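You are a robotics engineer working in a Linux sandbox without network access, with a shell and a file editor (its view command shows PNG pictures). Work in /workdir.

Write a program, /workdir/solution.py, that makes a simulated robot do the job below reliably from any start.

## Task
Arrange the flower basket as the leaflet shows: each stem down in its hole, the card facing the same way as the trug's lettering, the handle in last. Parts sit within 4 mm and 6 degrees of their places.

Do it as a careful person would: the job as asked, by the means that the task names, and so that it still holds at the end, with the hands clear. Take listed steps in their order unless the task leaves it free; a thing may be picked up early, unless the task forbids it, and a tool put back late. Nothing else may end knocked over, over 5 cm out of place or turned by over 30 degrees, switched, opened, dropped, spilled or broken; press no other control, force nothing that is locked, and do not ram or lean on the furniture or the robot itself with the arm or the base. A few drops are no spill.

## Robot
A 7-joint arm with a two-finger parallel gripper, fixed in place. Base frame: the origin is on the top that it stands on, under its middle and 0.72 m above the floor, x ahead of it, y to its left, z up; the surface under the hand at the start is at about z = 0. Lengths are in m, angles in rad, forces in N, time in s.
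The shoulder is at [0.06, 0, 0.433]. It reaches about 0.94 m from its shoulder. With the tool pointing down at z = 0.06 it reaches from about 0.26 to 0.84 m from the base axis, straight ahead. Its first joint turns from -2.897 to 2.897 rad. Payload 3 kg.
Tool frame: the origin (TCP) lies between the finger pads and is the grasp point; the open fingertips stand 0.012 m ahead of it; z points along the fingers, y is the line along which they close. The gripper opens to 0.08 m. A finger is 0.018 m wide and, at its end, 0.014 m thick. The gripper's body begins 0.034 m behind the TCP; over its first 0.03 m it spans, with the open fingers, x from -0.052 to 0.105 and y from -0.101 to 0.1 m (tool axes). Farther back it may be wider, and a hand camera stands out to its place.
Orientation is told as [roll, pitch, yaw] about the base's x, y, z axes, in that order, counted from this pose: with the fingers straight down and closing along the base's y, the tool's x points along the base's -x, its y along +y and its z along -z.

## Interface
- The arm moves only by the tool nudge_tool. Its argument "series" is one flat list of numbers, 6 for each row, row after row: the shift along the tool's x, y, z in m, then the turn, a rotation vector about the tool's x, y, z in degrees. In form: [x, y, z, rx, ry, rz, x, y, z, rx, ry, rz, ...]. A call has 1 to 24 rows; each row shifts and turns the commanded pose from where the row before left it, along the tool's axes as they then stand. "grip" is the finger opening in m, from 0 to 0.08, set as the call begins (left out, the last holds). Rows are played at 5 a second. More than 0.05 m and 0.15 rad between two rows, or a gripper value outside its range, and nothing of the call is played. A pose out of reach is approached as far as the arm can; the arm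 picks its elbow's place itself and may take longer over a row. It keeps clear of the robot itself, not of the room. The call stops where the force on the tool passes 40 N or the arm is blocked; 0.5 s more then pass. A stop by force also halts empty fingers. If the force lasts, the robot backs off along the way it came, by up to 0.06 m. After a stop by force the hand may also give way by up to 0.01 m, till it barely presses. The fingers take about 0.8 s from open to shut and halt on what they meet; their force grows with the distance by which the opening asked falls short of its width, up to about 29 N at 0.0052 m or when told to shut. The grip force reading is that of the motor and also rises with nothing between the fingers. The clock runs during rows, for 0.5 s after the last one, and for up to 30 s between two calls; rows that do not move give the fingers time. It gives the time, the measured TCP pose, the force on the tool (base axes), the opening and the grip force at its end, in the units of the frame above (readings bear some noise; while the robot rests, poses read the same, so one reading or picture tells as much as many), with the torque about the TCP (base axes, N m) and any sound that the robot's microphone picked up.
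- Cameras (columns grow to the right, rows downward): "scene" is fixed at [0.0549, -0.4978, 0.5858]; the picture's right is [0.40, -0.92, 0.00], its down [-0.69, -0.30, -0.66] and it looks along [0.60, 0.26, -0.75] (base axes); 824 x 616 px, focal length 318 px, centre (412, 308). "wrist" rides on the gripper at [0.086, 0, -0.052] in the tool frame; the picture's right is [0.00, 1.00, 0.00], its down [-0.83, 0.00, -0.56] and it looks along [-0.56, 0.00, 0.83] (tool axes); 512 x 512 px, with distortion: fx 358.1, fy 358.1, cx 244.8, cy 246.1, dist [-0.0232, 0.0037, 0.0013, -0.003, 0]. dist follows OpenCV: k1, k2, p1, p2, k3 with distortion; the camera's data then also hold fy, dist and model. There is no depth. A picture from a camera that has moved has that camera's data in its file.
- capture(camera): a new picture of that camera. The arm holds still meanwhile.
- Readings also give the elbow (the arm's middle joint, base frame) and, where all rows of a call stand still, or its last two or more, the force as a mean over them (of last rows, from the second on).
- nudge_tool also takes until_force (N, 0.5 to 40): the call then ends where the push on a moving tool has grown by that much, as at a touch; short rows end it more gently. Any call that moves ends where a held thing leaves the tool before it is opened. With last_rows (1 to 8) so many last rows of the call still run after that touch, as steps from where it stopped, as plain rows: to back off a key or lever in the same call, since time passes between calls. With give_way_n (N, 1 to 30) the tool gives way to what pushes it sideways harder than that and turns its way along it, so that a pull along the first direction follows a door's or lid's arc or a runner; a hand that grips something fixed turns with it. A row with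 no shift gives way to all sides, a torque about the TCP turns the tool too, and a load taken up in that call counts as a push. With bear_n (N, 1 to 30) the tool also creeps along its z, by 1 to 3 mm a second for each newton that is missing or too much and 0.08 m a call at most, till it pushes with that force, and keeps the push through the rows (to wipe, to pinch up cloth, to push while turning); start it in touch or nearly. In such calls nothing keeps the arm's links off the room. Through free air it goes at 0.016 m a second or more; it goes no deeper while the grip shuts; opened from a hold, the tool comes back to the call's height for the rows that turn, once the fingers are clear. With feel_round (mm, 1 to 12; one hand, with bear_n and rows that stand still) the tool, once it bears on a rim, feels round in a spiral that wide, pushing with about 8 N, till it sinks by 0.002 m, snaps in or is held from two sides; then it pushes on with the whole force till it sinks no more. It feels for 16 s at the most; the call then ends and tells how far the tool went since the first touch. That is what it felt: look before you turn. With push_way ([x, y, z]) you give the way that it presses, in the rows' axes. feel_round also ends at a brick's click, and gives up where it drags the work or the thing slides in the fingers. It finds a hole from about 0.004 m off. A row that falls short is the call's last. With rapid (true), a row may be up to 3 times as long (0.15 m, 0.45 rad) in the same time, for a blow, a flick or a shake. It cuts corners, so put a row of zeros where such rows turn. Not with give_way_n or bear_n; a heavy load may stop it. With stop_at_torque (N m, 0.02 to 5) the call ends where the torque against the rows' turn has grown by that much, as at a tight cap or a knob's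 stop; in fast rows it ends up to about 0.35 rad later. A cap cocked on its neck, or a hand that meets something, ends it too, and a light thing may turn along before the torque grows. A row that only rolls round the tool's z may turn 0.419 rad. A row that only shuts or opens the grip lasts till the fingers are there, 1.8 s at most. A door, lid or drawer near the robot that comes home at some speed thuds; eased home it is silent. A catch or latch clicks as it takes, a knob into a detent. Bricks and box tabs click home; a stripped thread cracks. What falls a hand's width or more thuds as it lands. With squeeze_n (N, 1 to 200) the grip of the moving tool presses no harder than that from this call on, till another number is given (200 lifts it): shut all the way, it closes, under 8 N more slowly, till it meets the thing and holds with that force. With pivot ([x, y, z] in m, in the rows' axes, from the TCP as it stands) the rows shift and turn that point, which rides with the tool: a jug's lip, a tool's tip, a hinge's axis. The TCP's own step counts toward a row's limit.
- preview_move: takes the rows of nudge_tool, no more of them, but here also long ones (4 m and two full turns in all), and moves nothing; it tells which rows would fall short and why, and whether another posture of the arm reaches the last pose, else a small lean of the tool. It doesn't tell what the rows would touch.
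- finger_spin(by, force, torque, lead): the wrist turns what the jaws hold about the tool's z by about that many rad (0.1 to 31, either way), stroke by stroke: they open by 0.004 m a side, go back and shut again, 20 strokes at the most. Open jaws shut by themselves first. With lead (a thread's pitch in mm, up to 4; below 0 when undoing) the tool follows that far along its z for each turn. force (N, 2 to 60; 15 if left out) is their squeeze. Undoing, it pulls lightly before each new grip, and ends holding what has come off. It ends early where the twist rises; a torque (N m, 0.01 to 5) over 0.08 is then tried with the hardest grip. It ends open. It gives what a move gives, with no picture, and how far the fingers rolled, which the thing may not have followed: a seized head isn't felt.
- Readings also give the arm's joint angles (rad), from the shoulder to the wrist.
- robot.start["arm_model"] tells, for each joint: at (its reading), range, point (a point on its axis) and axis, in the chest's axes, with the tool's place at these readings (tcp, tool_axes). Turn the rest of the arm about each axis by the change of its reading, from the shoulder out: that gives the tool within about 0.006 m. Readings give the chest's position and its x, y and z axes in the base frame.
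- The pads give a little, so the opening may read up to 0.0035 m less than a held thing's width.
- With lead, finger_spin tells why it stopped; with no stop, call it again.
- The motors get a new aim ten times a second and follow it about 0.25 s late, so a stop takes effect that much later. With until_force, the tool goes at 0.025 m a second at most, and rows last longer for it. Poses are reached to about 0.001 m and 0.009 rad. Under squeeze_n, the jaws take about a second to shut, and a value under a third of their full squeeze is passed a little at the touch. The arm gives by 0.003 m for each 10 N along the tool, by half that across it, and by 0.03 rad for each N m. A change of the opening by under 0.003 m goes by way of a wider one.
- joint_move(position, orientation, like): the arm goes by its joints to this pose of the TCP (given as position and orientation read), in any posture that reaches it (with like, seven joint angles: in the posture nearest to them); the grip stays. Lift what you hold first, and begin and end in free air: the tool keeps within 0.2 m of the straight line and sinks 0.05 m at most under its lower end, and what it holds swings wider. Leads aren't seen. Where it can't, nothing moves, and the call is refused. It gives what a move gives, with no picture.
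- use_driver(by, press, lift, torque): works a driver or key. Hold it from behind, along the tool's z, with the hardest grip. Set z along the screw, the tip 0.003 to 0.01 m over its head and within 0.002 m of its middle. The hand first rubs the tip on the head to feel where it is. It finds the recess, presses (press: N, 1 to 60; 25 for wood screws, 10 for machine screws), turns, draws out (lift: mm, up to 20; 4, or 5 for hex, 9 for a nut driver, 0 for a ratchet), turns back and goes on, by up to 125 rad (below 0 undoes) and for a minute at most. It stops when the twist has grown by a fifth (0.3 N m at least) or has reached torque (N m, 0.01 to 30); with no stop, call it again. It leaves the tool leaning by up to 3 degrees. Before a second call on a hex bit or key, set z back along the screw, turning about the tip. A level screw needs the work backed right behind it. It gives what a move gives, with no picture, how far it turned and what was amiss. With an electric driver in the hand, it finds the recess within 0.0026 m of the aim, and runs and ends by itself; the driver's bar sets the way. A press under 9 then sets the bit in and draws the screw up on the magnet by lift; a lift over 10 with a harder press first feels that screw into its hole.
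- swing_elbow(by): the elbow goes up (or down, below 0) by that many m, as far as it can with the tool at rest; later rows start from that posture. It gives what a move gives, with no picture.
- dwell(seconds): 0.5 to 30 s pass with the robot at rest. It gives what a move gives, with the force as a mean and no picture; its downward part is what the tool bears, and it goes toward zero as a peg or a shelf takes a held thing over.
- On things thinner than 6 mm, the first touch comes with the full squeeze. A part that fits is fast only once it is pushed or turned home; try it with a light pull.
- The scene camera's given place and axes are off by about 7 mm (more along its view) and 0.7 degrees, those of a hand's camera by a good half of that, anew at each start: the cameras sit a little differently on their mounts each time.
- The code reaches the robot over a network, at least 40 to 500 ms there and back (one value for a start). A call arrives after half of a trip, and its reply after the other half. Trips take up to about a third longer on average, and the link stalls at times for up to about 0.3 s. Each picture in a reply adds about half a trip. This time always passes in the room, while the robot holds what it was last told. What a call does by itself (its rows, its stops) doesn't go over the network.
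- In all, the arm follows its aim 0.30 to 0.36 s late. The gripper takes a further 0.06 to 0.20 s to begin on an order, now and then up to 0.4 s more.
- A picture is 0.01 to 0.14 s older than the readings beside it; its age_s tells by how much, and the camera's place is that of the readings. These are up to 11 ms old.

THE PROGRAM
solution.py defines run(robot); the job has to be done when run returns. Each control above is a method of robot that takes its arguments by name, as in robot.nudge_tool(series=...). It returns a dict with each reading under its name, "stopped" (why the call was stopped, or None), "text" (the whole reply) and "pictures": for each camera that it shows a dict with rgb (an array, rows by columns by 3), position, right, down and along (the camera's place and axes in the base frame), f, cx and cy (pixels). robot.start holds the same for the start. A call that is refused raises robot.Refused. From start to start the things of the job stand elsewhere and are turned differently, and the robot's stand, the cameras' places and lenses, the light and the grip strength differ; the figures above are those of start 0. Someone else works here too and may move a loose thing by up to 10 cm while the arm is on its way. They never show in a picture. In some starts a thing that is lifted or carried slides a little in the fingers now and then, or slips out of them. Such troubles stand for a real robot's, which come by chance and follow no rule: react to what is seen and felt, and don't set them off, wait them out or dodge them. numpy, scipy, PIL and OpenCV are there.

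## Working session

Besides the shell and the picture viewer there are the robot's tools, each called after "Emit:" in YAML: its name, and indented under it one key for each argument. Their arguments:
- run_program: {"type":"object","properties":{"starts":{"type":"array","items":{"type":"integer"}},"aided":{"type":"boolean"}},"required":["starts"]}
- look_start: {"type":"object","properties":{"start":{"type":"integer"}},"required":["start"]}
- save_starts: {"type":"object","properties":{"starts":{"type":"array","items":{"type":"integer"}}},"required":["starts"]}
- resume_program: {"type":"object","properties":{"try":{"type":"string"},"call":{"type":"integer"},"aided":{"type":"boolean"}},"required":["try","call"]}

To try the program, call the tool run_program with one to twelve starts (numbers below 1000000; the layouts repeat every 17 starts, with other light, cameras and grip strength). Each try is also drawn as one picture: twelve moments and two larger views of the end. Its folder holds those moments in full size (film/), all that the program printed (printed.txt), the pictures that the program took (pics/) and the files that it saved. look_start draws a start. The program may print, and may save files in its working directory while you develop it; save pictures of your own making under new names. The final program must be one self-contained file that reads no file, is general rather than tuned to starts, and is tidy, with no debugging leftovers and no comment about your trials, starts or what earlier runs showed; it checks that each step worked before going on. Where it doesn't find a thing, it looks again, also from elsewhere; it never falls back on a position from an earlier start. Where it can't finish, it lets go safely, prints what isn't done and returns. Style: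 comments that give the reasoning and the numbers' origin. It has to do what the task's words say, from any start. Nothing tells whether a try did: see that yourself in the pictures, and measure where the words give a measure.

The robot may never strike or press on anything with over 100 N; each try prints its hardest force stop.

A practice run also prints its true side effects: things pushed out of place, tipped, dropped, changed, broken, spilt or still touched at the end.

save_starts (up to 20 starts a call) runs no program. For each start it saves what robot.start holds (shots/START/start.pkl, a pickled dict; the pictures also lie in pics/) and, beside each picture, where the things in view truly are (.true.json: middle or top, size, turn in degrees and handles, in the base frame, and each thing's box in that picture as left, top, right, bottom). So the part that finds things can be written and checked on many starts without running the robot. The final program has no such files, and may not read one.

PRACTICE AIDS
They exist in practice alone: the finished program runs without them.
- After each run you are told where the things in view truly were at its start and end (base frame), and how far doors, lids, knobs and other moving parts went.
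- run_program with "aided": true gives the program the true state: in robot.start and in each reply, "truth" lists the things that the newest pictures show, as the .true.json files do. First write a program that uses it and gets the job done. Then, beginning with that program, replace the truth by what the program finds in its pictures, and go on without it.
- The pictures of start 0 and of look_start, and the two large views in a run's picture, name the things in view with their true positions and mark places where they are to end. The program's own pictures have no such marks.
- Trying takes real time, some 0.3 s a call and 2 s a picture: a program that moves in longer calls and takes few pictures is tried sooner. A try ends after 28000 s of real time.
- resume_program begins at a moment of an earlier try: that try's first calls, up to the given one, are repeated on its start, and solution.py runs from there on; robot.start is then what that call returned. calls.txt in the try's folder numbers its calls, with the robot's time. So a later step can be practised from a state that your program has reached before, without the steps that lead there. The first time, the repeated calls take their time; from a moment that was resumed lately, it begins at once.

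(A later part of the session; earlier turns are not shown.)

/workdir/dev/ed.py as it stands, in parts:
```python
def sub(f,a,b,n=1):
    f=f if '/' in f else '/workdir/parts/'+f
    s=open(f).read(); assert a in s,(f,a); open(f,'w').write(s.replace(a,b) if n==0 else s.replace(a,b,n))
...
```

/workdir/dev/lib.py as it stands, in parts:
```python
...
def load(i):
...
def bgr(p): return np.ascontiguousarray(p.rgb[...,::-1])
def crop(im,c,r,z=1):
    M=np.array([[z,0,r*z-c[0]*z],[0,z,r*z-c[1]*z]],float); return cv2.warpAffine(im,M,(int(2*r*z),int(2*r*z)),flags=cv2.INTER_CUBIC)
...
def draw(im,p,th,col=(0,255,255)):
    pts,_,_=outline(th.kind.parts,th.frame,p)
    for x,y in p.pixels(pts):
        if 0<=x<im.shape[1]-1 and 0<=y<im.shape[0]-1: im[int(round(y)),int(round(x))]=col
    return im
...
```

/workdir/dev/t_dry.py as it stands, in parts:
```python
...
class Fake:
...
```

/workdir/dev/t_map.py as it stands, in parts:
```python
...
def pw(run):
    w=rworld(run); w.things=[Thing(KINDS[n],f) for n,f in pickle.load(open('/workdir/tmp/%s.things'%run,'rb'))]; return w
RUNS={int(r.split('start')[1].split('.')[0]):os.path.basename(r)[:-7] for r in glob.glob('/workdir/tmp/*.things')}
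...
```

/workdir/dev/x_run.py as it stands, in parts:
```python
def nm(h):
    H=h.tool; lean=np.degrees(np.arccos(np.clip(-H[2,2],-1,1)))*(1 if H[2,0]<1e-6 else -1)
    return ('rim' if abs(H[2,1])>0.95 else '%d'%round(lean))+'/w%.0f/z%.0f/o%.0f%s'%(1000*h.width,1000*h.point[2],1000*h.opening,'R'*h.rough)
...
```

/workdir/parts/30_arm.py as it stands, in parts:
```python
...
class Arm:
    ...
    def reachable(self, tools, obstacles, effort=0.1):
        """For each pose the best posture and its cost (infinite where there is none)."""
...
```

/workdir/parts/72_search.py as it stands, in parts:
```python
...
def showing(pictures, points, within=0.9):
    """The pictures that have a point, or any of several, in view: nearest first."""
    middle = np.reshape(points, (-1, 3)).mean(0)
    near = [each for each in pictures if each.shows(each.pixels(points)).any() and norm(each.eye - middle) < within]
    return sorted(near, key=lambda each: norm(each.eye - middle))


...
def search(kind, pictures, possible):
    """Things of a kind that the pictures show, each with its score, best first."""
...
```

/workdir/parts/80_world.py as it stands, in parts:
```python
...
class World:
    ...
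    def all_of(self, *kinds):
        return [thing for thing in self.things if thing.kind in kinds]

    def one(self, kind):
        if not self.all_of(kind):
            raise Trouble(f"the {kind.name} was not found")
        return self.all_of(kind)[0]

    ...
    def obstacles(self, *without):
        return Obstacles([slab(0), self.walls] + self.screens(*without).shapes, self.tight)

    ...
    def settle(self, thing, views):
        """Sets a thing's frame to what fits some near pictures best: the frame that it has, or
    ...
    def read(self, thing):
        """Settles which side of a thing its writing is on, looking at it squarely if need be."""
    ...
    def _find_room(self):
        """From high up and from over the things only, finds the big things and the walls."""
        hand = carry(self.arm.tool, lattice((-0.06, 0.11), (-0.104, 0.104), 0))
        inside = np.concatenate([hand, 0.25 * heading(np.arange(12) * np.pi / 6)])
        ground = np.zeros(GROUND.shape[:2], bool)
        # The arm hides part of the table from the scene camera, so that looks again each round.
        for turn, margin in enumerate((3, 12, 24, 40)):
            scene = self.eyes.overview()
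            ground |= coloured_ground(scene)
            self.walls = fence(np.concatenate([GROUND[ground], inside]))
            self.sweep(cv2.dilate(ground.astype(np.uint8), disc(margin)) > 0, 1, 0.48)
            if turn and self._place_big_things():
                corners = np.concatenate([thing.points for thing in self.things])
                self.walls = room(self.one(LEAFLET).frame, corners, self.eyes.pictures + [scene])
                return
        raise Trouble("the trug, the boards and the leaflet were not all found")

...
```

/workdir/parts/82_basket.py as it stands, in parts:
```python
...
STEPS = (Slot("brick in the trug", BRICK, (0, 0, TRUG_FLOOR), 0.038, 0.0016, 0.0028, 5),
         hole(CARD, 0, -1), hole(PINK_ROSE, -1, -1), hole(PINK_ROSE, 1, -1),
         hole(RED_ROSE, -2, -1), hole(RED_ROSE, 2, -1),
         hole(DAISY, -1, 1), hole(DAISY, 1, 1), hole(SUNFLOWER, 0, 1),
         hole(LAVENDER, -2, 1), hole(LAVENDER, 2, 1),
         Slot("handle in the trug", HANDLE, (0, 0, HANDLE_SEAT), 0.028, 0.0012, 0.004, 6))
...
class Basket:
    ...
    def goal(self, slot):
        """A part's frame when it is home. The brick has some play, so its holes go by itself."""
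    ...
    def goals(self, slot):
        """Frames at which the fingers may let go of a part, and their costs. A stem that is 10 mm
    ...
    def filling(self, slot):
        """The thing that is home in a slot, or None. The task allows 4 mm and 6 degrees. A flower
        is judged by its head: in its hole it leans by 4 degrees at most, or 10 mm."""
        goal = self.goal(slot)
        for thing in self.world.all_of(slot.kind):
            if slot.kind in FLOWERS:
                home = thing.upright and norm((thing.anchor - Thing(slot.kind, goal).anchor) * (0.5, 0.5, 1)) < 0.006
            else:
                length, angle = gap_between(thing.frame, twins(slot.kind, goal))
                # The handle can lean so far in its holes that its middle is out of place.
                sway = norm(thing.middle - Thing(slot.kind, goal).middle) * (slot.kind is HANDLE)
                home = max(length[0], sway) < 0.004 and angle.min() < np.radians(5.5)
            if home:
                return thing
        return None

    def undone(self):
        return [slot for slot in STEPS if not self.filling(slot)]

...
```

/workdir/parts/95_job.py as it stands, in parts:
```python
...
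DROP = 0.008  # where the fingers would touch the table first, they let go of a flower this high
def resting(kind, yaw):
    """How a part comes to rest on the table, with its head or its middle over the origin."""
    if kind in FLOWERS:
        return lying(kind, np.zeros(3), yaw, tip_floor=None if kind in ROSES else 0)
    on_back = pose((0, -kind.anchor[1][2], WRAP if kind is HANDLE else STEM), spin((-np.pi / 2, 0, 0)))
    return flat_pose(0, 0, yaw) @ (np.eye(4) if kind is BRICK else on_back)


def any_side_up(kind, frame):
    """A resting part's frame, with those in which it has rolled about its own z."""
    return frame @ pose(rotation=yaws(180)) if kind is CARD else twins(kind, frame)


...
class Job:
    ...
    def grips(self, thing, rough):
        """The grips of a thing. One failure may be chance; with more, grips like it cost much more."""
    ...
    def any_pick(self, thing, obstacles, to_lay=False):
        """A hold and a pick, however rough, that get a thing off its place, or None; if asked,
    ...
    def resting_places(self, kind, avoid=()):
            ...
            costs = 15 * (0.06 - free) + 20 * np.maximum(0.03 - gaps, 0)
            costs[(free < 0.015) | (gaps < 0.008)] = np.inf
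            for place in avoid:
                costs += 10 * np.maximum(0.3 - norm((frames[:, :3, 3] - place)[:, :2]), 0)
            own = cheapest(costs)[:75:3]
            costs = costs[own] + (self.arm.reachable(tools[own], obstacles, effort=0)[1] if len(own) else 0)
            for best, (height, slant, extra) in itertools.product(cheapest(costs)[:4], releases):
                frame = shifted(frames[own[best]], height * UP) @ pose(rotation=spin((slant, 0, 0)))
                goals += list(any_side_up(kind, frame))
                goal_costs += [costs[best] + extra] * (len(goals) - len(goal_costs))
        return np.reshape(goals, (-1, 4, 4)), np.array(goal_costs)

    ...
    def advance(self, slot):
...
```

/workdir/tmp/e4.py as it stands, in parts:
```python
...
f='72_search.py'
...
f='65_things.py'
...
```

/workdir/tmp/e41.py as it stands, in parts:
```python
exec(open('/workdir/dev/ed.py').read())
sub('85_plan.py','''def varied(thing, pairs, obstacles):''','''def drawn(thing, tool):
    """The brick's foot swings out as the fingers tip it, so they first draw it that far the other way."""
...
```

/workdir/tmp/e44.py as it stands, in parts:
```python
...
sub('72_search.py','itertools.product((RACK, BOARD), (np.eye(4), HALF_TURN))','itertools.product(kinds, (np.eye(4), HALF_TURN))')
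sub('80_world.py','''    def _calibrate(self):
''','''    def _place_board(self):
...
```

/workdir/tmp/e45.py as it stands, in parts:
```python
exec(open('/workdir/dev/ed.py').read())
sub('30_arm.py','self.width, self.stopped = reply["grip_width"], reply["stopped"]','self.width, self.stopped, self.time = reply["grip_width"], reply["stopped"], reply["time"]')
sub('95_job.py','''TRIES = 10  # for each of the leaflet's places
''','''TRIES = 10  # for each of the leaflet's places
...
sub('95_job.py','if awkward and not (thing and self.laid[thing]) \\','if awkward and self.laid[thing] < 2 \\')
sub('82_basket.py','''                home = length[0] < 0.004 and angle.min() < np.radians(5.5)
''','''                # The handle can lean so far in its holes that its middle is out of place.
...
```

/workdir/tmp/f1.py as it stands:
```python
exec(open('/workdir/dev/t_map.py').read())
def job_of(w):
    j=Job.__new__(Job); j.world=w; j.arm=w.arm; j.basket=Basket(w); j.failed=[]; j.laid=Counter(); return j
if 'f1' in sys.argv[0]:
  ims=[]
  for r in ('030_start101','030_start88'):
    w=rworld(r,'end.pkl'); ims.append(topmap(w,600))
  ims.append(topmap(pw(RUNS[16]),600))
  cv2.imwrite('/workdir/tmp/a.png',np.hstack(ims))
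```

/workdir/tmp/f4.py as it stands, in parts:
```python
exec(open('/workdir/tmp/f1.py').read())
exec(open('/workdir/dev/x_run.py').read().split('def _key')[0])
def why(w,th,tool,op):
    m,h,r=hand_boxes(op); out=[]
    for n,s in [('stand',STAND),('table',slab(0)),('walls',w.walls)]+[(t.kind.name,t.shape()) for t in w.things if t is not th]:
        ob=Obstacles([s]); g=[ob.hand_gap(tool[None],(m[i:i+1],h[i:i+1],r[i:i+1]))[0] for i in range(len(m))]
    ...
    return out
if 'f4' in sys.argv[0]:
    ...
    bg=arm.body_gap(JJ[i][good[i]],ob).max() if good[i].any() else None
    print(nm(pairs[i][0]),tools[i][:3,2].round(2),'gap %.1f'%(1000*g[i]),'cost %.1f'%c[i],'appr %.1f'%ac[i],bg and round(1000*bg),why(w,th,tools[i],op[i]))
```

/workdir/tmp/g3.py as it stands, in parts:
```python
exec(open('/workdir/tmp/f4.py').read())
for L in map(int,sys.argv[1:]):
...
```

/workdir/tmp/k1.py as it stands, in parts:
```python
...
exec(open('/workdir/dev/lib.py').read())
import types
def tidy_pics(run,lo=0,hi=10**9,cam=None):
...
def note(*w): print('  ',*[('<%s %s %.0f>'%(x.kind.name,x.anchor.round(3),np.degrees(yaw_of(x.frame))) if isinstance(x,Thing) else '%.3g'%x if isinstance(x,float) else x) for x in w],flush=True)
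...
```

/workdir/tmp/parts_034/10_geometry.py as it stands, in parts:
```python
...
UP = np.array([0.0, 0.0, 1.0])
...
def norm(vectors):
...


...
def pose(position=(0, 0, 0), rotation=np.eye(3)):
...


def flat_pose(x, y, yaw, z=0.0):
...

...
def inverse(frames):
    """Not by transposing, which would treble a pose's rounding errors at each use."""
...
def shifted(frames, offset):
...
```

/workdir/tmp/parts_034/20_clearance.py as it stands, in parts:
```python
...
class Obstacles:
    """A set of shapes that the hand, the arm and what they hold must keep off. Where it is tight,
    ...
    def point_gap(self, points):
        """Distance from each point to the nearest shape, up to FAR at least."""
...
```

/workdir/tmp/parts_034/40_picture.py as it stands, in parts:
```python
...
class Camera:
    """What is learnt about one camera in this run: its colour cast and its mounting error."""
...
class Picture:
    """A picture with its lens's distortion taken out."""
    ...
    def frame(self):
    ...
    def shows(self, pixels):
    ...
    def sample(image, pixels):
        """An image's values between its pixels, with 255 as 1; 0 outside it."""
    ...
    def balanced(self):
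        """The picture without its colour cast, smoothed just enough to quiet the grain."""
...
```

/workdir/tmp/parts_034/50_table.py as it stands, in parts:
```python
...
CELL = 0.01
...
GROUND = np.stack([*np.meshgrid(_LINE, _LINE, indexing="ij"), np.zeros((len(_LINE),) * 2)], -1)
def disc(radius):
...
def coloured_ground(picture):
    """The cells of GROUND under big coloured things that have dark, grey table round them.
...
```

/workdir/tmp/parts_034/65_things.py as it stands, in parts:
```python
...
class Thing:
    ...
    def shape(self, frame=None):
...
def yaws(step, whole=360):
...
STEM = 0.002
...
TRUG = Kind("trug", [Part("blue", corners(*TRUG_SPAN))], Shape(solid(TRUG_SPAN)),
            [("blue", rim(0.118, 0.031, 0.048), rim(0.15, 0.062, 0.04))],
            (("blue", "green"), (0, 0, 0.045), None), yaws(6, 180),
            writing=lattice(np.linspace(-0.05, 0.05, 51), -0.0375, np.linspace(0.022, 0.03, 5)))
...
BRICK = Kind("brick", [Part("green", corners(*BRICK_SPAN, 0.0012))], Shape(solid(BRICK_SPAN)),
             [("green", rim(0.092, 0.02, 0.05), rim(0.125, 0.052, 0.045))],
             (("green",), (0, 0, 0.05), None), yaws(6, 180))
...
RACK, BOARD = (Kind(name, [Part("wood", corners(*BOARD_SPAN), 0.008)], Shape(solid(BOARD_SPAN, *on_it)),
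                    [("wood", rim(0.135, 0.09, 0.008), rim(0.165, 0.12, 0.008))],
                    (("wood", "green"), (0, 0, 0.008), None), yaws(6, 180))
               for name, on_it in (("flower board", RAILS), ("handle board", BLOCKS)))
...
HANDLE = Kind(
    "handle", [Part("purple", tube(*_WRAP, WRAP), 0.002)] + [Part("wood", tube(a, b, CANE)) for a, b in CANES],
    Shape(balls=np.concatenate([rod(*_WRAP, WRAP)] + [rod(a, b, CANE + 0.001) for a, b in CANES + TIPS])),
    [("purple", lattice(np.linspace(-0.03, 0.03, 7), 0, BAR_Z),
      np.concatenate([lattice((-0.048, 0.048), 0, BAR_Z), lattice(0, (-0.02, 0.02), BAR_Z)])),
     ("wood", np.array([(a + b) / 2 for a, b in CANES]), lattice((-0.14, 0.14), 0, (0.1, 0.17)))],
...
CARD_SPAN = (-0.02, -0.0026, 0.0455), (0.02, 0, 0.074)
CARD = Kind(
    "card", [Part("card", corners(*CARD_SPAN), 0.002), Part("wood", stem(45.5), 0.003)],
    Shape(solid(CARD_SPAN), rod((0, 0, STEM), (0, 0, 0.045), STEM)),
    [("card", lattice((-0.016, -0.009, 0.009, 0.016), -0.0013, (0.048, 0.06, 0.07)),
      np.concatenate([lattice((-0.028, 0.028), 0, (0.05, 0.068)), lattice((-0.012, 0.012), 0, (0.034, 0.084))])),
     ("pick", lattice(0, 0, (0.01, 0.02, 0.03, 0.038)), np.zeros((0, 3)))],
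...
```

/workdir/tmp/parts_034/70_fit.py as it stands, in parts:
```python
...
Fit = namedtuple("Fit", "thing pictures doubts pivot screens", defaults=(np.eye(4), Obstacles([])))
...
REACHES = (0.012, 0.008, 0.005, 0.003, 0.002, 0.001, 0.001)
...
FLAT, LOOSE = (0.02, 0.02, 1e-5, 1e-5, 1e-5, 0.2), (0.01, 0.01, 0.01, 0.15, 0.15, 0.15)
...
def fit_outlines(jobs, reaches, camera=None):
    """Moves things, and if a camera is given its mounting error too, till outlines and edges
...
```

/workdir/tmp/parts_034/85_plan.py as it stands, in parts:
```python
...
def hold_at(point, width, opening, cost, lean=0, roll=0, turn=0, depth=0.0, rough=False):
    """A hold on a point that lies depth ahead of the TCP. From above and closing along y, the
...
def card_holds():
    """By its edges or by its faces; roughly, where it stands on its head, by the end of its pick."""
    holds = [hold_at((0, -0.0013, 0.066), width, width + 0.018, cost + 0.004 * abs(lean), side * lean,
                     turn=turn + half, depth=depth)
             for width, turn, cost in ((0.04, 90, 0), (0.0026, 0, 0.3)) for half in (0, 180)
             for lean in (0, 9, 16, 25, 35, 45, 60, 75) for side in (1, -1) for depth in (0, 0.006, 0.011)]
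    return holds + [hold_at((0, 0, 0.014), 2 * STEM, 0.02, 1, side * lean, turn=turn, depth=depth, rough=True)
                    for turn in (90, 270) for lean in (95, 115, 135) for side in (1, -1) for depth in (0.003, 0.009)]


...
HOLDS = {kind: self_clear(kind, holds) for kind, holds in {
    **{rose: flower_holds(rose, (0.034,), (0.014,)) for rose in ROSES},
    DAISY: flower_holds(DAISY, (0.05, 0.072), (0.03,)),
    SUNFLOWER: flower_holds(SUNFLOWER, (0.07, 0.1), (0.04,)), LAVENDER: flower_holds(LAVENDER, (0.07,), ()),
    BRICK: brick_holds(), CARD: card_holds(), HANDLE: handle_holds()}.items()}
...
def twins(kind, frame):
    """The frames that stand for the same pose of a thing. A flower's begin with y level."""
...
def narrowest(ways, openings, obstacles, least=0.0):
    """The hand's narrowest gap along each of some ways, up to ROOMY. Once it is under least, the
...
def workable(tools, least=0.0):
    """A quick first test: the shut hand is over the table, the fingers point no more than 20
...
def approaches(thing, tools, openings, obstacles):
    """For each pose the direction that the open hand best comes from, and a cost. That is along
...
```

View /workdir/tmp/b.png

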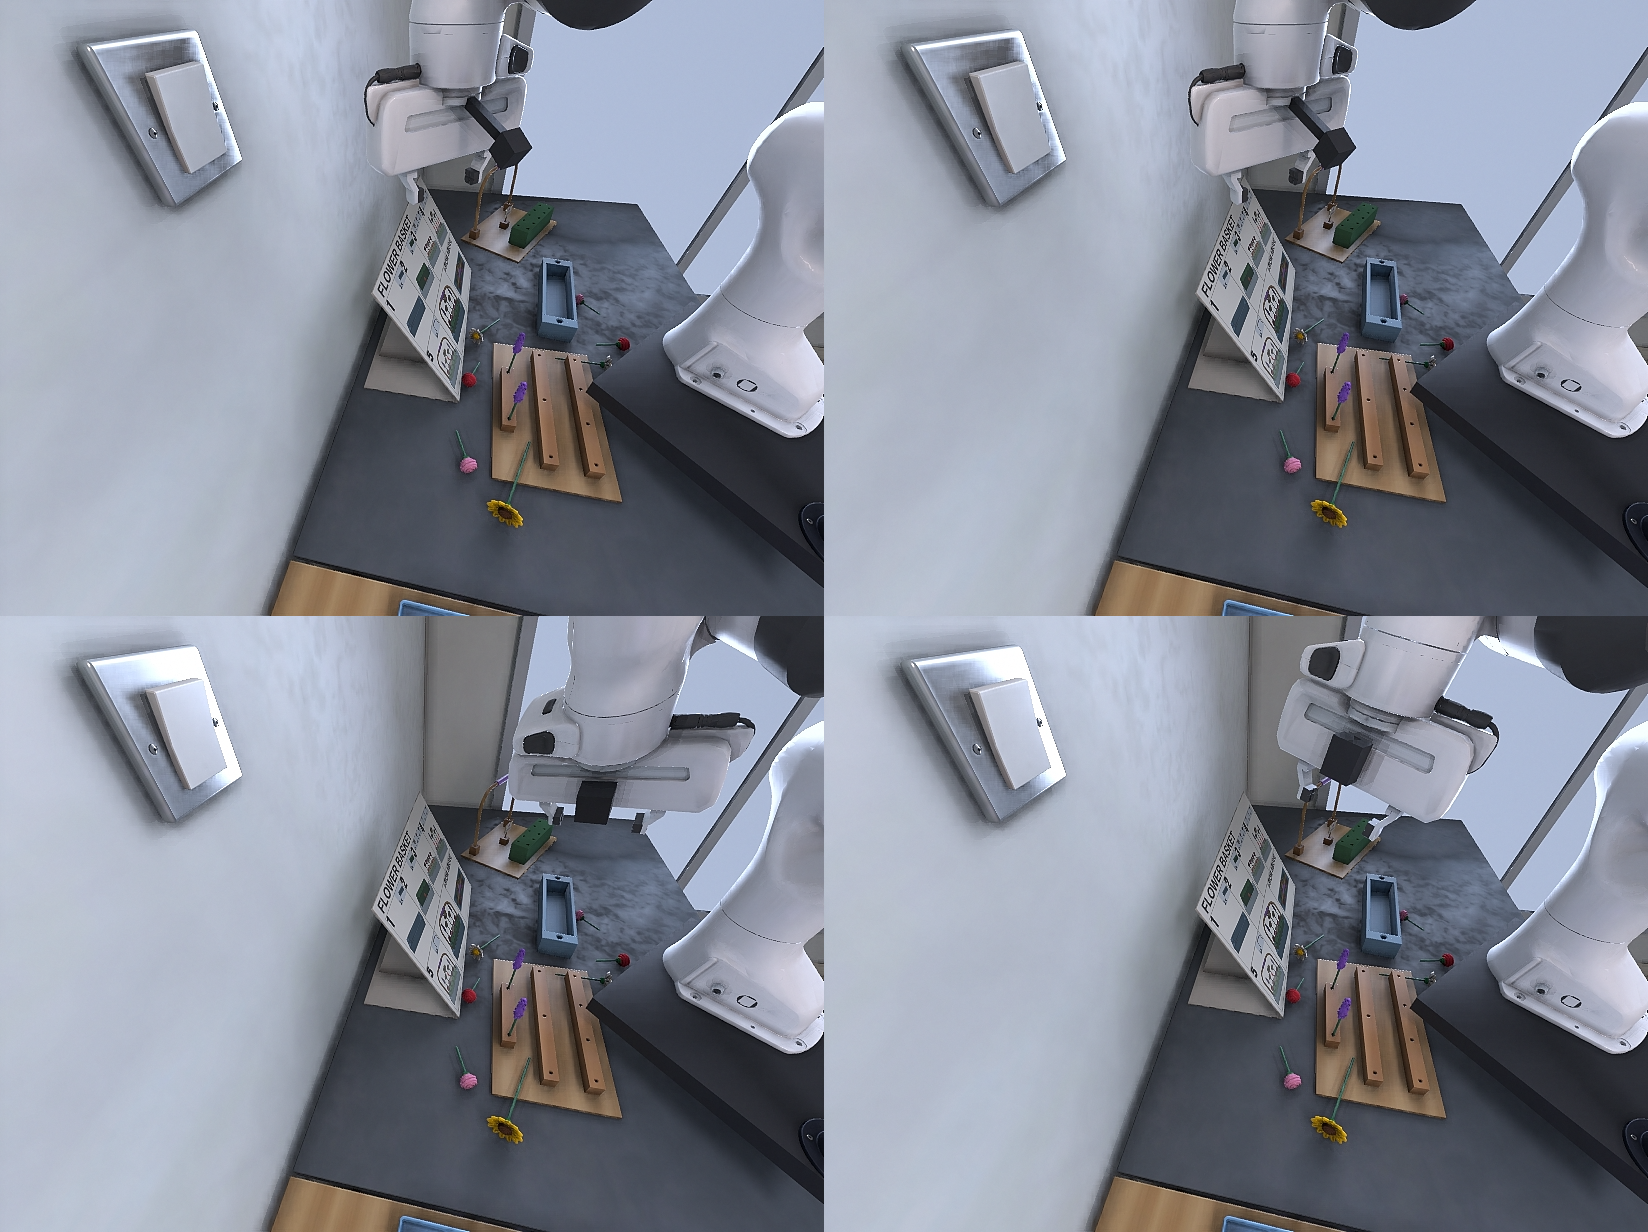

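```bash
cd /workdir; export OMP_NUM_THREADS=1; cat > tmp/k2.py <<'EOF'
exec(open('/workdir/tmp/k1.py').read())
def blobs(picture):
    places = GROUND + 0.02 * UP
    pixels, way = picture.pixels(places), picture.eye - places
    seen = picture.shows(pixels) & (norm(way[..., :2]) < 2.2 * way[..., 2]) & (norm(GROUND) < 1.0)
    _, saturation, value = cv2.split(cv2.cvtColor(255 * picture.sample(picture.balanced(), pixels), cv2.COLOR_RGB2HSV))
    coloured = seen & (saturation > 0.27) & (value > 20)
    labels, count = ndimage.label(cv2.morphologyEx(coloured.astype(np.uint8), cv2.MORPH_OPEN, disc(2)))
    for index in range(1, count + 1):
        blob = (labels == index).astype(np.uint8)
        rim = seen & (cv2.dilate(blob, disc(4)) > cv2.dilate(blob, disc(1)))
        dark = (saturation[rim] < 0.27) & (value[rim] < 1.1 * np.percentile(value[blob > 0], 80))
        print(GROUND[blob>0].mean(0).round(2),'area %.4f dark %.2f'%(blob.sum()*CELL**2,dark.mean()))
j=json.load(open('runs/035_start137/pics/001_scene.json')); j['rgb']=cv2.imread('runs/035_start137/pics/001_scene.png')[...,::-1]
blobs(Picture(j,Camera()))
EOF
python3 -W ignore tmp/k2.py &
cat > tmp/k3.py <<'EOF'
exec(open('/workdir/tmp/f4.py').read())
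exec(open('/workdir/tmp/k1.py').read().split("import types")[1].replace('if MAIN','if 0'))
import types
run='035_start128'; P=tidy_pics(run,1); ks=list(P); print(len(ks),ks[-12:])
cam=P[ks[0]].camera
trug=Thing(TRUG,flat_pose(0.373,0.046,np.radians(-132)))
fit_outlines([Fit(trug,showing([P[k] for k in ks[:16]],trug.anchor),FLAT)],REACHES,cam)
w=pw(RUNS[128%17]); job=job_of(w); w.one(TRUG).frame=trug.frame; w.one(BRICK).frame=job.basket.goal(STEPS[0]); note(*w.things)
th=w.one(CARD); w.things.remove(th); views=showing([P[k] for k in ks[-9:]],np.array([0.46,0.068,0.03]),0.45)
found=search(CARD,views,lambda at:norm(at-(0.46,0.068,0.03))<0.06)
th=found[0][1]; w.settle(th,views); w.things.append(th); print((inverse(trug.frame)@th.frame).round(3),th.middle)
pickle.dump([(t.kind.name,t.frame) for t in w.things],open('tmp/w128.pkl','wb'))
ims=[]
for p in views[:5]:
    im=bgr(p); c=p.pixels(th.middle); a=crop(im,c,60,2.6); draw(im,p,th); ims.append(np.vstack([a,crop(im,c,60,2.6)]))
cv2.imwrite('tmp/b.png',np.hstack(ims))
arm=w.arm; w.tight=True; ob=w.obstacles(th)
pairs=job.grips(th,True); tools=np.array([t for _,t in pairs]); op=np.array([h.opening for h,_ in pairs])
g=narrowest([tools],op,ob,-1); J,c=arm.reachable(tools,ob); comes,ac=approaches(th,tools,op,ob)
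for i in np.argsort(-g)[:14]:
    print(nm(pairs[i][0]),tools[i][:3,2].round(2),'gap %.1f'%(1000*g[i]),'cost %.1f'%c[i],'appr %.1f'%ac[i],why(w,th,tools[i],op[i]))
EOF
python3 -W ignore tmp/k3.py; wait; grep -n "CARD = " -B14 -A16 parts/65_things.py; grep -n "def hand_boxes" -A32 parts/20_clearance.py
```

```text
[0.16 0.27 0.  ] area 0.0446 dark 0.88
[0.17 0.71 0.  ] area 0.0051 dark 0.86
[ 0.44 -0.1   0.  ] area 0.0028 dark 0.08
[ 0.67 -0.25  0.  ] area 0.0260 dark 0.45
70 [370, 373, 377, 380, 383, 386, 390, 393, 396, 399, 403, 406]
   <trug [0.373 0.046 0.045] -132> <flower board [0.61  0.268 0.008] -134> <handle board [ 0.201 -0.256  0.008] -147> <leaflet [ 0.553 -0.054  0.012] -134> <handle [ 0.24  -0.315  0.203] -147> <card [ 0.213 -0.275  0.068] -147> <brick [0.373 0.046 0.062] -132> <sunflower [0.395 0.344 0.027] 35> <daisy [0.492 0.421 0.02 ] 135> <daisy [0.806 0.142 0.021] -56> <red rose [0.571 0.14  0.023] -74> <red rose [0.331 0.264 0.015] -97> <pink rose [0.745 0.33  0.023] 16> <pink rose [0.51  0.267 0.07 ] -3> <lavender [0.7   0.253 0.124] 2> <lavender [0.628 0.181 0.124] 14>
   settle <card [0.459 0.054 0.012] 3> 9 0.965 0.926 [0.82 0.82 0.05]
[[-0.701  0.569  0.43  -0.089]
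 [ 0.713  0.547  0.438  0.033]
 [ 0.014  0.614 -0.789  0.059]
 [ 0.     0.     0.     1.   ]] [0.4593 0.0679 0.0294]
-95/w4/z14/o41R [-0.52  0.51 -0.68] gap -5.5 cost 0.1 appr inf ['table/p3 -0.4', 'trug/p10 -5.5', 'brick/p10 1.3']
95/w4/z14/o41R [-0.52  0.51 -0.68] gap -5.5 cost 0.3 appr inf ['trug/p7 -5.5', 'brick/p7 1.3']
115/w4/z14/o41R [-0.32  0.32 -0.89] gap -6.1 cost 0.3 appr inf ['trug/p7 -6.1', 'brick/p7 0.2']
-115/w4/z14/o41R [-0.32  0.32 -0.89] gap -6.1 cost 0.1 appr inf ['trug/p10 -6.1', 'brick/p10 0.2']
-135/w4/z14/o41R [-0.08  0.1  -0.99] gap -6.5 cost 0.2 appr inf ['trug/p10 -6.5', 'brick/p10 0.3']
135/w4/z14/o41R [-0.08  0.1  -0.99] gap -6.5 cost 0.3 appr inf ['trug/p7 -6.5', 'brick/p7 0.3']
135/w4/z14/o29R [-0.04  0.12 -0.99] gap -9.4 cost 0.4 appr inf ['trug/p7 -7.6', 'brick/p7 -9.4']
-135/w4/z14/o29R [-0.04  0.12 -0.99] gap -9.4 cost 0.2 appr inf ['trug/p10 -7.6', 'brick/p10 -9.4']
115/w4/z14/o29R [-0.18  0.42 -0.89] gap -10.3 cost 0.3 appr inf ['trug/p7 -10.3', 'brick/p7 -9.5']
-115/w4/z14/o29R [-0.18  0.42 -0.89] gap -10.3 cost 0.1 appr inf ['trug/p10 -10.3', 'brick/p10 -9.5']
-135/w4/z14/o41R [-0.08  0.1  -0.99] gap -10.9 cost 0.2 appr inf ['trug/p10 -10.9', 'brick/p10 -0.4']
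135/w4/z14/o41R [-0.08  0.1  -0.99] gap -10.9 cost 0.3 appr inf ['trug/p7 -10.9', 'brick/p7 -0.4']
95/w4/z14/o41R [-0.52  0.51 -0.68] gap -11.5 cost 0.3 appr inf ['trug/p7 -11.5', 'brick/p7 -3.1']
-115/w4/z14/o41R [-0.32  0.32 -0.89] gap -12.1 cost 0.1 appr inf ['trug/p10 -12.1', 'brick/p10 -2.5']
154-    (WRAP_HALF, 0, BAR_Z)])
155-CANES = [(a * (side, 1, 1), b * (side, 1, 1)) for side in (-1, 1) for a, b in zip(_HALF_ARCH, _HALF_ARCH[1:])]
156-TIPS = [(np.array((x, 0, 0)), np.array((x, 0, 0.028))) for x in (-LEG_X, LEG_X)]
157-_WRAP = (-WRAP_HALF, 0, BAR_Z), (WRAP_HALF, 0, BAR_Z)
158-HANDLE = Kind(
159-    "handle", [Part("purple", tube(*_WRAP, WRAP), 0.002)] + [Part("wood", tube(a, b, CANE)) for a, b in CANES],
160-    Shape(balls=np.concatenate([rod(*_WRAP, WRAP)] + [rod(a, b, CANE + 0.001) for a, b in CANES + TIPS])),
161-    [("purple", lattice(np.linspace(-0.03, 0.03, 7), 0, BAR_Z),
162-      np.concatenate([lattice((-0.048, 0.048), 0, BAR_Z), lattice(0, (-0.02, 0.02), BAR_Z)])),
163-     ("wood", np.array([(a + b) / 2 for a, b in CANES]), lattice((-0.14, 0.14), 0, (0.1, 0.17)))],
164-    (("purple",), (0, 0, BAR_Z), 0.018), leaning(3, 115), end_on=(1.5, 0, 1.5))
165-
166-# The card: origin at the tip of its pick, z up, the print on its -y side.
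167-CARD_SPAN = (-0.02, -0.0026, 0.0455), (0.02, 0, 0.074)
168:CARD = Kind(
169-    "card", [Part("card", corners(*CARD_SPAN), 0.002), Part("wood", stem(45.5), 0.003)],
170-    Shape(solid(CARD_SPAN), rod((0, 0, STEM), (0, 0, 0.045), STEM)),
171-    [("card", lattice((-0.016, -0.009, 0.009, 0.016), -0.0013, (0.048, 0.06, 0.07)),
172-      np.concatenate([lattice((-0.028, 0.028), 0, (0.05, 0.068)), lattice((-0.012, 0.012), 0, (0.034, 0.084))])),
173-     ("pick", lattice(0, 0, (0.01, 0.02, 0.03, 0.038)), np.zeros((0, 3)))],
174-    (("card",), (0, 0, 0.06), 0.017), leaning(6, 180), end_on=(1.5, 0, 2),
175-    writing=lattice(np.linspace(-0.012, 0.012, 13), -0.0013, (0.052, 0.055, 0.062, 0.065, 0.068)))
176-
177-# Flowers: origin at the stem's tip, z toward the head. A search tries 1500 even directions.
178-_RISE = np.linspace(-0.9999, 0.9999, 1500)
179-_AXES = heading(np.arange(1500) * 2.39996) * np.sqrt(1 - _RISE[:, None] ** 2) + _RISE[:, None] * UP
180-ANY_AXIS = spin(unit(np.cross(UP, _AXES)) * np.arccos(_RISE)[:, None])
181-
182-
183-def flower(name, colours, calyx, head, drum):
184-    """A flower from the (z, radius) profiles of its calyx and its head, in mm. To the touch the
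63:def hand_boxes(opening, fingers=True, body=True):
64-    """Middles, half sizes and the room to leave, for the hand at a finger opening."""
65-    parts = list(HAND_PARTS) if body else []
66-    if fingers:
67-        parts += [((-half, side * opening / 2, low), (half, side * (opening / 2 + thick), high),
68-                   FINGER_ROOM) for side in (-1, 1) for half, thick, low, high in FINGER_PARTS]
69-    low, high, room = (np.array(column, float) for column in zip(*parts))
70-    return (low + high) / 2, np.abs(high - low) / 2, room
71-
72-
73-def outside(offsets, halves):
74-    """Signed distance from boxes, of points told from their middles along their axes."""
75-    excess = np.abs(offsets) - halves
76-    return norm(np.maximum(excess, 0)) + np.minimum(excess.max(-1), 0)
77-
78-
79-def boxes_apart(frames, halves, middles, own_halves):
80-    """Widest gap over the 15 separating axes between boxes at frames (n) and each of some
81-    boxes (m) that lie along the axes: n x m, below 0 where they overlap."""
82-    rotation = frames[:, :3, :3]
83-    slant = np.abs(rotation)
84-    offset = frames[:, None, :3, 3] - middles
85-    gap = (np.abs(offset) - own_halves - (slant @ halves[..., None])[:, None, :, 0]).max(-1)
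86-    gap = np.maximum(gap, (np.abs(offset @ rotation) - halves[:, None] - own_halves @ slant).max(-1))
87-    theirs = slant[:, :, [1, 2, 0]] * halves[:, None, [2, 0, 1]] \
88-        + slant[:, :, [2, 0, 1]] * halves[:, None, [1, 2, 0]]
89-    for i, j, k in ((0, 1, 2), (1, 2, 0), (2, 0, 1)):
90-        span = np.abs(offset[..., k, None] * rotation[:, None, j]
91-                      - offset[..., j, None] * rotation[:, None, k])
92-        ours = own_halves[:, j, None] * slant[:, None, k] + own_halves[:, k, None] * slant[:, None, j]
93-        length = np.sqrt(np.maximum(1 - rotation[:, None, i] ** 2, 0))
94-        edge = (span - ours - theirs[:, None, i]) / np.maximum(length, 1e-3)
95-        gap = np.maximum(gap, np.where(length > 1e-3, edge, -np.inf).max(-1))
```

View /workdir/tmp/b.png

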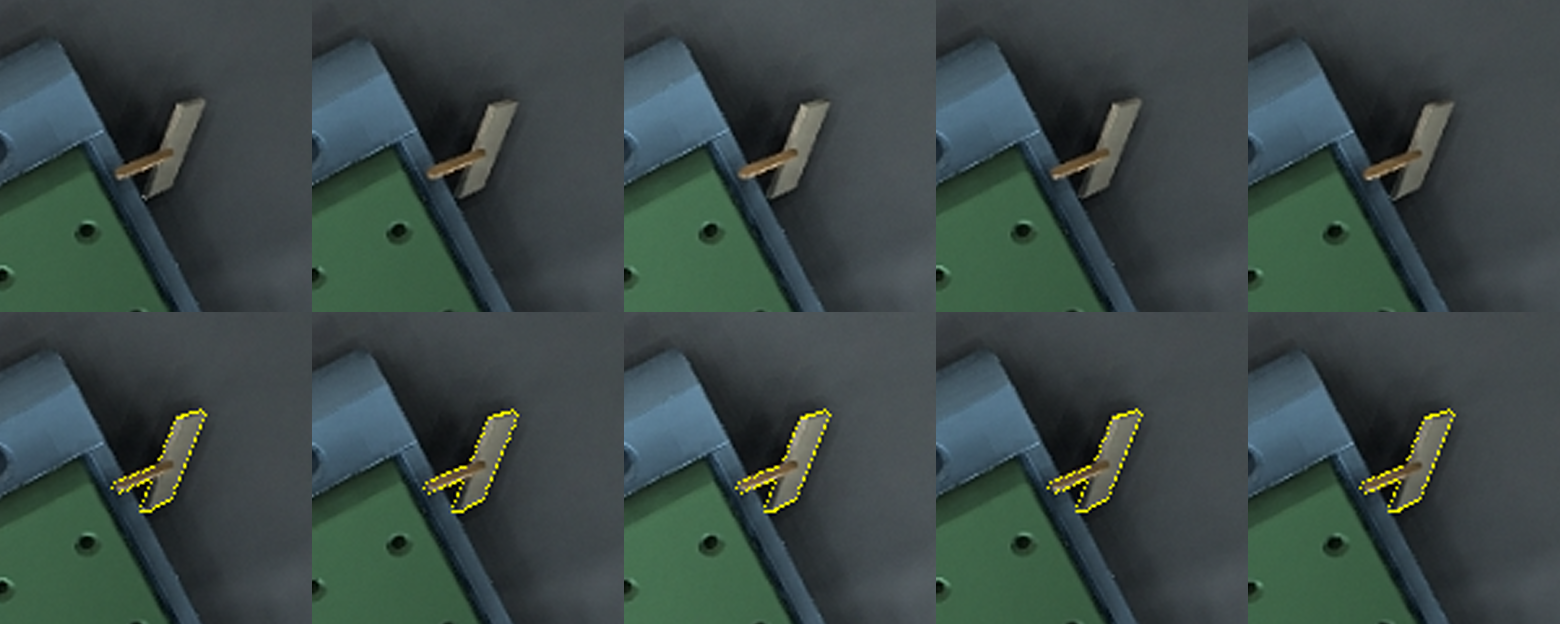

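```bash
cd /workdir; export OMP_NUM_THREADS=1; cp -r parts tmp/parts_035; cat > tmp/e46.py <<'EOF'
exec(open('/workdir/dev/ed.py').read())
sub('85_plan.py','''    return holds + [hold_at((0, 0, 0.014), 2 * STEM, 0.02, 1, side * lean, turn=turn, depth=depth, rough=True)
                    for turn in (90, 270) for lean in (95, 115, 135) for side in (1, -1) for depth in (0.003, 0.009)]
''','''    return holds + [hold_at((0, 0, z), 2 * STEM, 0.02, cost + (turn % 180 != 90), side * lean,
                            turn=turn, depth=depth, rough=True)
                    for z, cost in ((0.014, 1), (0.007, 1.5)) for turn in range(0, 360, 45)
                    for lean in (95, 115, 135) for side in (1, -1) for depth in (0.003, 0.009)]
''')
sub('95_job.py','''    """A resting part's frame, with those in which it has rolled about its own z."""
    return frame @ pose(rotation=yaws(180)) if kind is CARD else twins(kind, frame)
''','''    """A resting part's frame, with those in which it has rolled about its own z. A card that is
    let go on its side edge falls flat."""
    if kind is not CARD:
        return twins(kind, frame)
    frames = frame @ pose(rotation=yaws(45))
    return shifted(frames, CARD_SPAN[1][0] * np.abs(frames[:, 2, :1]) * UP)
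''')
sub('95_job.py','''                goals += list(any_side_up(kind, frame))
                goal_costs += [costs[best] + extra] * (len(goals) - len(goal_costs))
''','''                for goal in any_side_up(kind, frame):
                    goals.append(goal)
                    goal_costs.append(costs[best] + extra + 300 * (goal - frame)[2, 3])
''')
sub('80_world.py','''        # The arm hides part of the table from the scene camera, so that looks again each round.
''','''        # The arm hides part of the table from the scene camera, so that looks again each round.
        # Glare may hide more, so the search also spreads from what the hand's camera has found.
''')
sub('80_world.py','''            ground |= coloured_ground(scene)
''','''            ground |= coloured_ground(scene, 0.58 if turn < 2 else 0.35)
            for thing in self.all_of(TRUG, RACK, BOARD):
                ground |= Obstacles([thing.shape()]).point_gap(GROUND + 0.004 * UP) < 0.002
''')
sub('80_world.py','enumerate((3, 12, 24, 40))','enumerate((3, 12, 24, 40, 55))')
sub('82_basket.py','''                # The handle can lean so far in its holes that its middle is out of place.
                sway = norm(thing.middle - Thing(slot.kind, goal).middle) * (slot.kind is HANDLE)
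''','''                # The handle can lean in its holes till its middle, measured to 0.7 mm, is out of place.
                sway = (norm(thing.middle - Thing(slot.kind, goal).middle) + 0.0007) * (slot.kind is HANDLE)
''')
EOF
sed -i 's/coloured_ground(scene, 0.58 if turn < 2 else 0.35)/coloured_ground(scene)/' tmp/e46.py; python3 tmp/e46.py; grep -n "def shifted" -A6 parts/10_geometry.py; grep -n "^TRUG = " -A8 parts/65_things.py
cat > tmp/k4.py <<'EOF'
import sys; sys.argv=['x']
exec(open('/workdir/dev/t_dry.py').read())
w=pw(RUNS[128%17]); R=Fake(128%17); T0=time.process_time(); job=Job(R); w2=job.world; w2.walls=w.walls; w2.unseen=0.08
w2.things=[Thing(KINDS[n],f) for n,f in pickle.load(open('tmp/w128.pkl','rb'))]; th=w2.one(CARD); print(len(HOLDS[CARD]))
for tight in (False,True):
    w2.tight=tight; t=time.time(); f=job.any_pick(th,w2.obstacles(th),True); print(tight,f and (nm(f[0]),f[1].cost,f[1].stops[1].round(2)),time.time()-t)
w2.tight=False
for i in range(3):
    job.advance(job.basket.undone()[0]); print(th.frame.round(2),len(job.basket.undone()))
EOF
timeout 170 python3 -W ignore tmp/k4.py
```

```text
91:def shifted(frames, offset):
92-    return pose(frames[..., :3, 3] + offset, frames[..., :3, :3])
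93-
94-
95-def gap_between(a, b):
96-    """How far apart two poses are: in m and in rad."""
97-    turn = turn_of(np.swapaxes(a[..., :3, :3], -1, -2) @ b[..., :3, :3])
112:TRUG = Kind("trug", [Part("blue", corners(*TRUG_SPAN))], Shape(solid(TRUG_SPAN)),
113-            [("blue", rim(0.118, 0.031, 0.048), rim(0.15, 0.062, 0.04))],
114-            (("blue", "green"), (0, 0, 0.045), None), yaws(6, 180),
115-            writing=lattice(np.linspace(-0.05, 0.05, 51), -0.0375, np.linspace(0.022, 0.03, 5)))
116-TRUG_FLOOR, HANDLE_SEAT = 0.012, 0.022
117-
118-# The brick: origin under its middle, x along it; five holes in each of two rows.
119-BRICK_SPAN = (-0.1, -0.027, 0), (0.1, 0.027, 0.058)
120-BRICK = Kind("brick", [Part("green", corners(*BRICK_SPAN, 0.0012))], Shape(solid(BRICK_SPAN)),
384
False None 1.0823109149932861
True None 1.0405128002166748
  [0|5] LAY ANEW <red rose [0.571 0.14  0.023]> -105/w4/z14/o20R 0.734
[[ 1.    0.03  0.04  0.46]
 [ 0.05 -0.79 -0.61  0.09]
 [ 0.01  0.61 -0.79  0.06]
 [ 0.    0.    0.    1.  ]] 11
  [37|10] LAY ANEW <pink rose [0.51  0.267 0.07 ]> 45/w30/z63/o46 0.294
[[ 1.    0.03  0.04  0.46]
 [ 0.05 -0.79 -0.61  0.09]
 [ 0.01  0.61 -0.79  0.06]
 [ 0.    0.    0.    1.  ]] 11
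  [77|15] LAY ANEW <lavender [0.628 0.181 0.124]> -75/w14/z118/o30 0.411
[[ 1.    0.03  0.04  0.46]
 [ 0.05 -0.79 -0.61  0.09]
 [ 0.01  0.61 -0.79  0.06]
 [ 0.    0.    0.    1.  ]] 11
```

```bash
cd /workdir; export OMP_NUM_THREADS=1; cat > tmp/k5.py <<'EOF'
exec(open('tmp/k4.py').read().split('for tight')[0])
exec('def why'+open('tmp/f4.py').read().split('def why')[1].split("if 'f4'")[0])
w=w2; arm=job.arm; w.tight=True; ob=w.obstacles(th)
f=job.any_pick(th,ob); print(f and (nm(f[0]),f[1].cost))
frames = any_side_up(CARD, shifted(resting(CARD, 0), (0.5, 0, DROP))); print(frames[:,2].round(3))
pairs=job.grips(th,True); tools=np.array([t for _,t in pairs]); op=np.array([h.opening for h,_ in pairs])
g=narrowest([tools],op,ob,-1); J,c=arm.reachable(tools,ob); comes,ac=approaches(th,tools,op,ob)
for i in np.argsort(-g)[:24]:
    print(nm(pairs[i][0]),pairs[i][0].tool[:3,1].round(1),tools[i][:3,2].round(2),'gap %.1f'%(1000*g[i]),'cost %.1f'%c[i],'appr %.1f'%ac[i],workable(frames@pairs[i][0].tool,0.001).sum(),why(w,th,tools[i],op[i]))
EOF
python3 -W ignore tmp/k5.py; grep -n "TRUG_SPAN =\|^FINGER\|^HAND_PARTS" -A3 parts/*.py | cut -c1-170
```

```text
384
('-138/w4/z7/o41R', np.float64(4.092241098772777))
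[[ 0.    -1.     0.     0.01 ]
 [-0.707 -0.707  0.     0.024]
 [-1.    -0.     0.     0.03 ]
 [-0.707  0.707  0.     0.024]
 [-0.     1.     0.     0.01 ]
 [ 0.707  0.707  0.     0.024]
 [ 1.     0.     0.     0.03 ]
 [ 0.707 -0.707  0.     0.024]]
-135/w4/z7/o41R [-1.  0.  0.] [-0.08  0.1  -0.99] gap -2.8 cost 0.2 appr inf 0 ['trug/p10 -1.4', 'brick/p10 -2.8']
135/w4/z7/o41R [ 1. -0.  0.] [-0.08  0.1  -0.99] gap -2.8 cost 0.2 appr inf 0 ['trug/p7 -1.4', 'brick/p7 -2.8']
-115/w4/z7/o41R [-1.  0.  0.] [-0.32  0.32 -0.89] gap -2.8 cost 0.3 appr inf 1 ['trug/p10 -2.6', 'brick/p10 -2.8']
115/w4/z7/o41R [ 1. -0.  0.] [-0.32  0.32 -0.89] gap -2.8 cost 0.1 appr inf 1 ['trug/p7 -2.6', 'brick/p7 -2.8']
-95/w4/z7/o41R [-1.  0.  0.] [-0.52  0.51 -0.68] gap -4.0 cost 0.3 appr inf 1 ['table/p3 5.2', 'trug/p10 -4.0', 'brick/p10 -1.8']
95/w4/z7/o41R [ 1. -0.  0.] [-0.52  0.51 -0.68] gap -4.0 cost 0.1 appr inf 1 ['trug/p7 -4.0', 'brick/p7 -1.8']
-95/w4/z14/o41R [-1.  0.  0.] [-0.52  0.51 -0.68] gap -5.5 cost 0.3 appr inf 1 ['table/p3 -0.4', 'trug/p10 -5.5', 'brick/p10 1.3']
95/w4/z14/o41R [ 1. -0.  0.] [-0.52  0.51 -0.68] gap -5.5 cost 0.1 appr inf 1 ['trug/p7 -5.5', 'brick/p7 1.3']
115/w4/z14/o41R [ 1. -0.  0.] [-0.32  0.32 -0.89] gap -6.1 cost 0.1 appr inf 1 ['trug/p7 -6.1', 'brick/p7 0.2']
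-115/w4/z14/o41R [-1.  0.  0.] [-0.32  0.32 -0.89] gap -6.1 cost 0.3 appr inf 1 ['trug/p10 -6.1', 'brick/p10 0.2']
-135/w4/z14/o41R [-1.  0.  0.] [-0.08  0.1  -0.99] gap -6.5 cost 0.2 appr inf 0 ['trug/p10 -6.5', 'brick/p10 0.3']
135/w4/z14/o41R [ 1. -0.  0.] [-0.08  0.1  -0.99] gap -6.5 cost 0.2 appr inf 0 ['trug/p7 -6.5', 'brick/p7 0.3']
115/w4/z14/o20R [ 0.7 -0.7  0. ] [-0.64  0.22 -0.74] gap -7.4 cost 0.1 appr inf 1 ['trug/p10 -7.4', 'brick/p7 -0.9', 'red rose/p0 1.5']
-115/w4/z14/o20R [-0.7  0.7  0. ] [-0.64  0.22 -0.74] gap -7.4 cost 0.2 appr inf 1 ['trug/p7 -7.4', 'brick/p10 -0.9', 'red rose/p0 1.5']
135/w4/z7/o41R [ 1. -0.  0.] [-0.08  0.1  -0.99] gap -7.4 cost 0.2 appr inf 0 ['trug/p7 -7.4', 'brick/p7 -3.5']
-135/w4/z7/o41R [-1.  0.  0.] [-0.08  0.1  -0.99] gap -7.4 cost 0.2 appr inf 0 ['trug/p10 -7.4', 'brick/p10 -3.5']
135/w4/z14/o20R [ 0.7 -0.7  0. ] [-0.49 -0.06 -0.87] gap -8.0 cost 0.1 appr inf 0 ['trug/p10 -8.0', 'brick/p7 -1.5', 'red rose/p0 2.5']
-135/w4/z14/o20R [-0.7  0.7  0. ] [-0.49 -0.06 -0.87] gap -8.0 cost 0.2 appr inf 1 ['trug/p7 -8.0', 'brick/p10 -1.5', 'red rose/p0 2.5']
-115/w4/z7/o41R [-1.  0.  0.] [-0.32  0.32 -0.89] gap -8.6 cost 0.3 appr inf 0 ['trug/p10 -8.6', 'brick/p10 -5.6']
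115/w4/z7/o41R [ 1. -0.  0.] [-0.32  0.32 -0.89] gap -8.6 cost 0.1 appr inf 0 ['trug/p7 -8.6', 'brick/p7 -5.6']
115/w4/z7/o20R [ 0.7 -0.7  0. ] [-0.64  0.22 -0.74] gap -8.9 cost 0.1 appr inf 1 ['trug/p10 -8.9', 'brick/p7 -4.0', 'red rose/p0 2.4']
-115/w4/z7/o20R [-0.7  0.7  0. ] [-0.64  0.22 -0.74] gap -8.9 cost 0.2 appr inf 1 ['trug/p7 -8.9', 'brick/p10 -4.0', 'red rose/p0 2.4']
-115/w4/z14/o29R [-0.7  0.7  0. ] [-0.52  0.44 -0.74] gap -9.4 cost 0.2 appr inf 1 ['trug/p10 -3.9', 'brick/p10 -9.4']
115/w4/z14/o29R [ 0.7 -0.7  0. ] [-0.52  0.44 -0.74] gap -9.4 cost 0.1 appr inf 1 ['trug/p7 -3.9', 'brick/p7 -9.4']
parts/20_clearance.py:35:HAND_PARTS = (
parts/20_clearance.py-36-    ((-0.023, -0.102, -0.060), (0.023, 0.102, -0.034), 0.004),   # body, finger side
parts/20_clearance.py-37-    ((-0.032, -0.104, -0.125), (0.032, 0.104, -0.060), 0.006),   # body, flange side, cable
parts/20_clearance.py-38-    ((-0.053, -0.020, -0.082), (-0.020, 0.020, -0.042), 0.004),  # box on its back
--
parts/20_clearance.py:45:FINGER_PARTS = ((0.009, 0.0145, -0.009, 0.012), (0.010, 0.021, -0.020, -0.009),
parts/20_clearance.py-46-                (0.0105, 0.027, -0.036, -0.020))
parts/20_clearance.py:47:FINGER_ROOM = 0.0015
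parts/20_clearance.py-48-ARM_ROOM = 0.015
parts/20_clearance.py-49-# The robot's own stand, as the scene camera shows it: foot, plate, the base's back, mast, and
parts/20_clearance.py-50-# the base's round column with the 15 mm round it that the robot will not let the hand enter.
--
parts/65_things.py:111:TRUG_SPAN = (-0.1255, -0.0375, 0), (0.1255, 0.0375, 0.05)
parts/65_things.py-112-TRUG = Kind("trug", [Part("blue", corners(*TRUG_SPAN))], Shape(solid(TRUG_SPAN)),
parts/65_things.py-113-            [("blue", rim(0.118, 0.031, 0.048), rim(0.15, 0.062, 0.04))],
parts/65_things.py-114-            (("blue", "green"), (0, 0, 0.045), None), yaws(6, 180),
```

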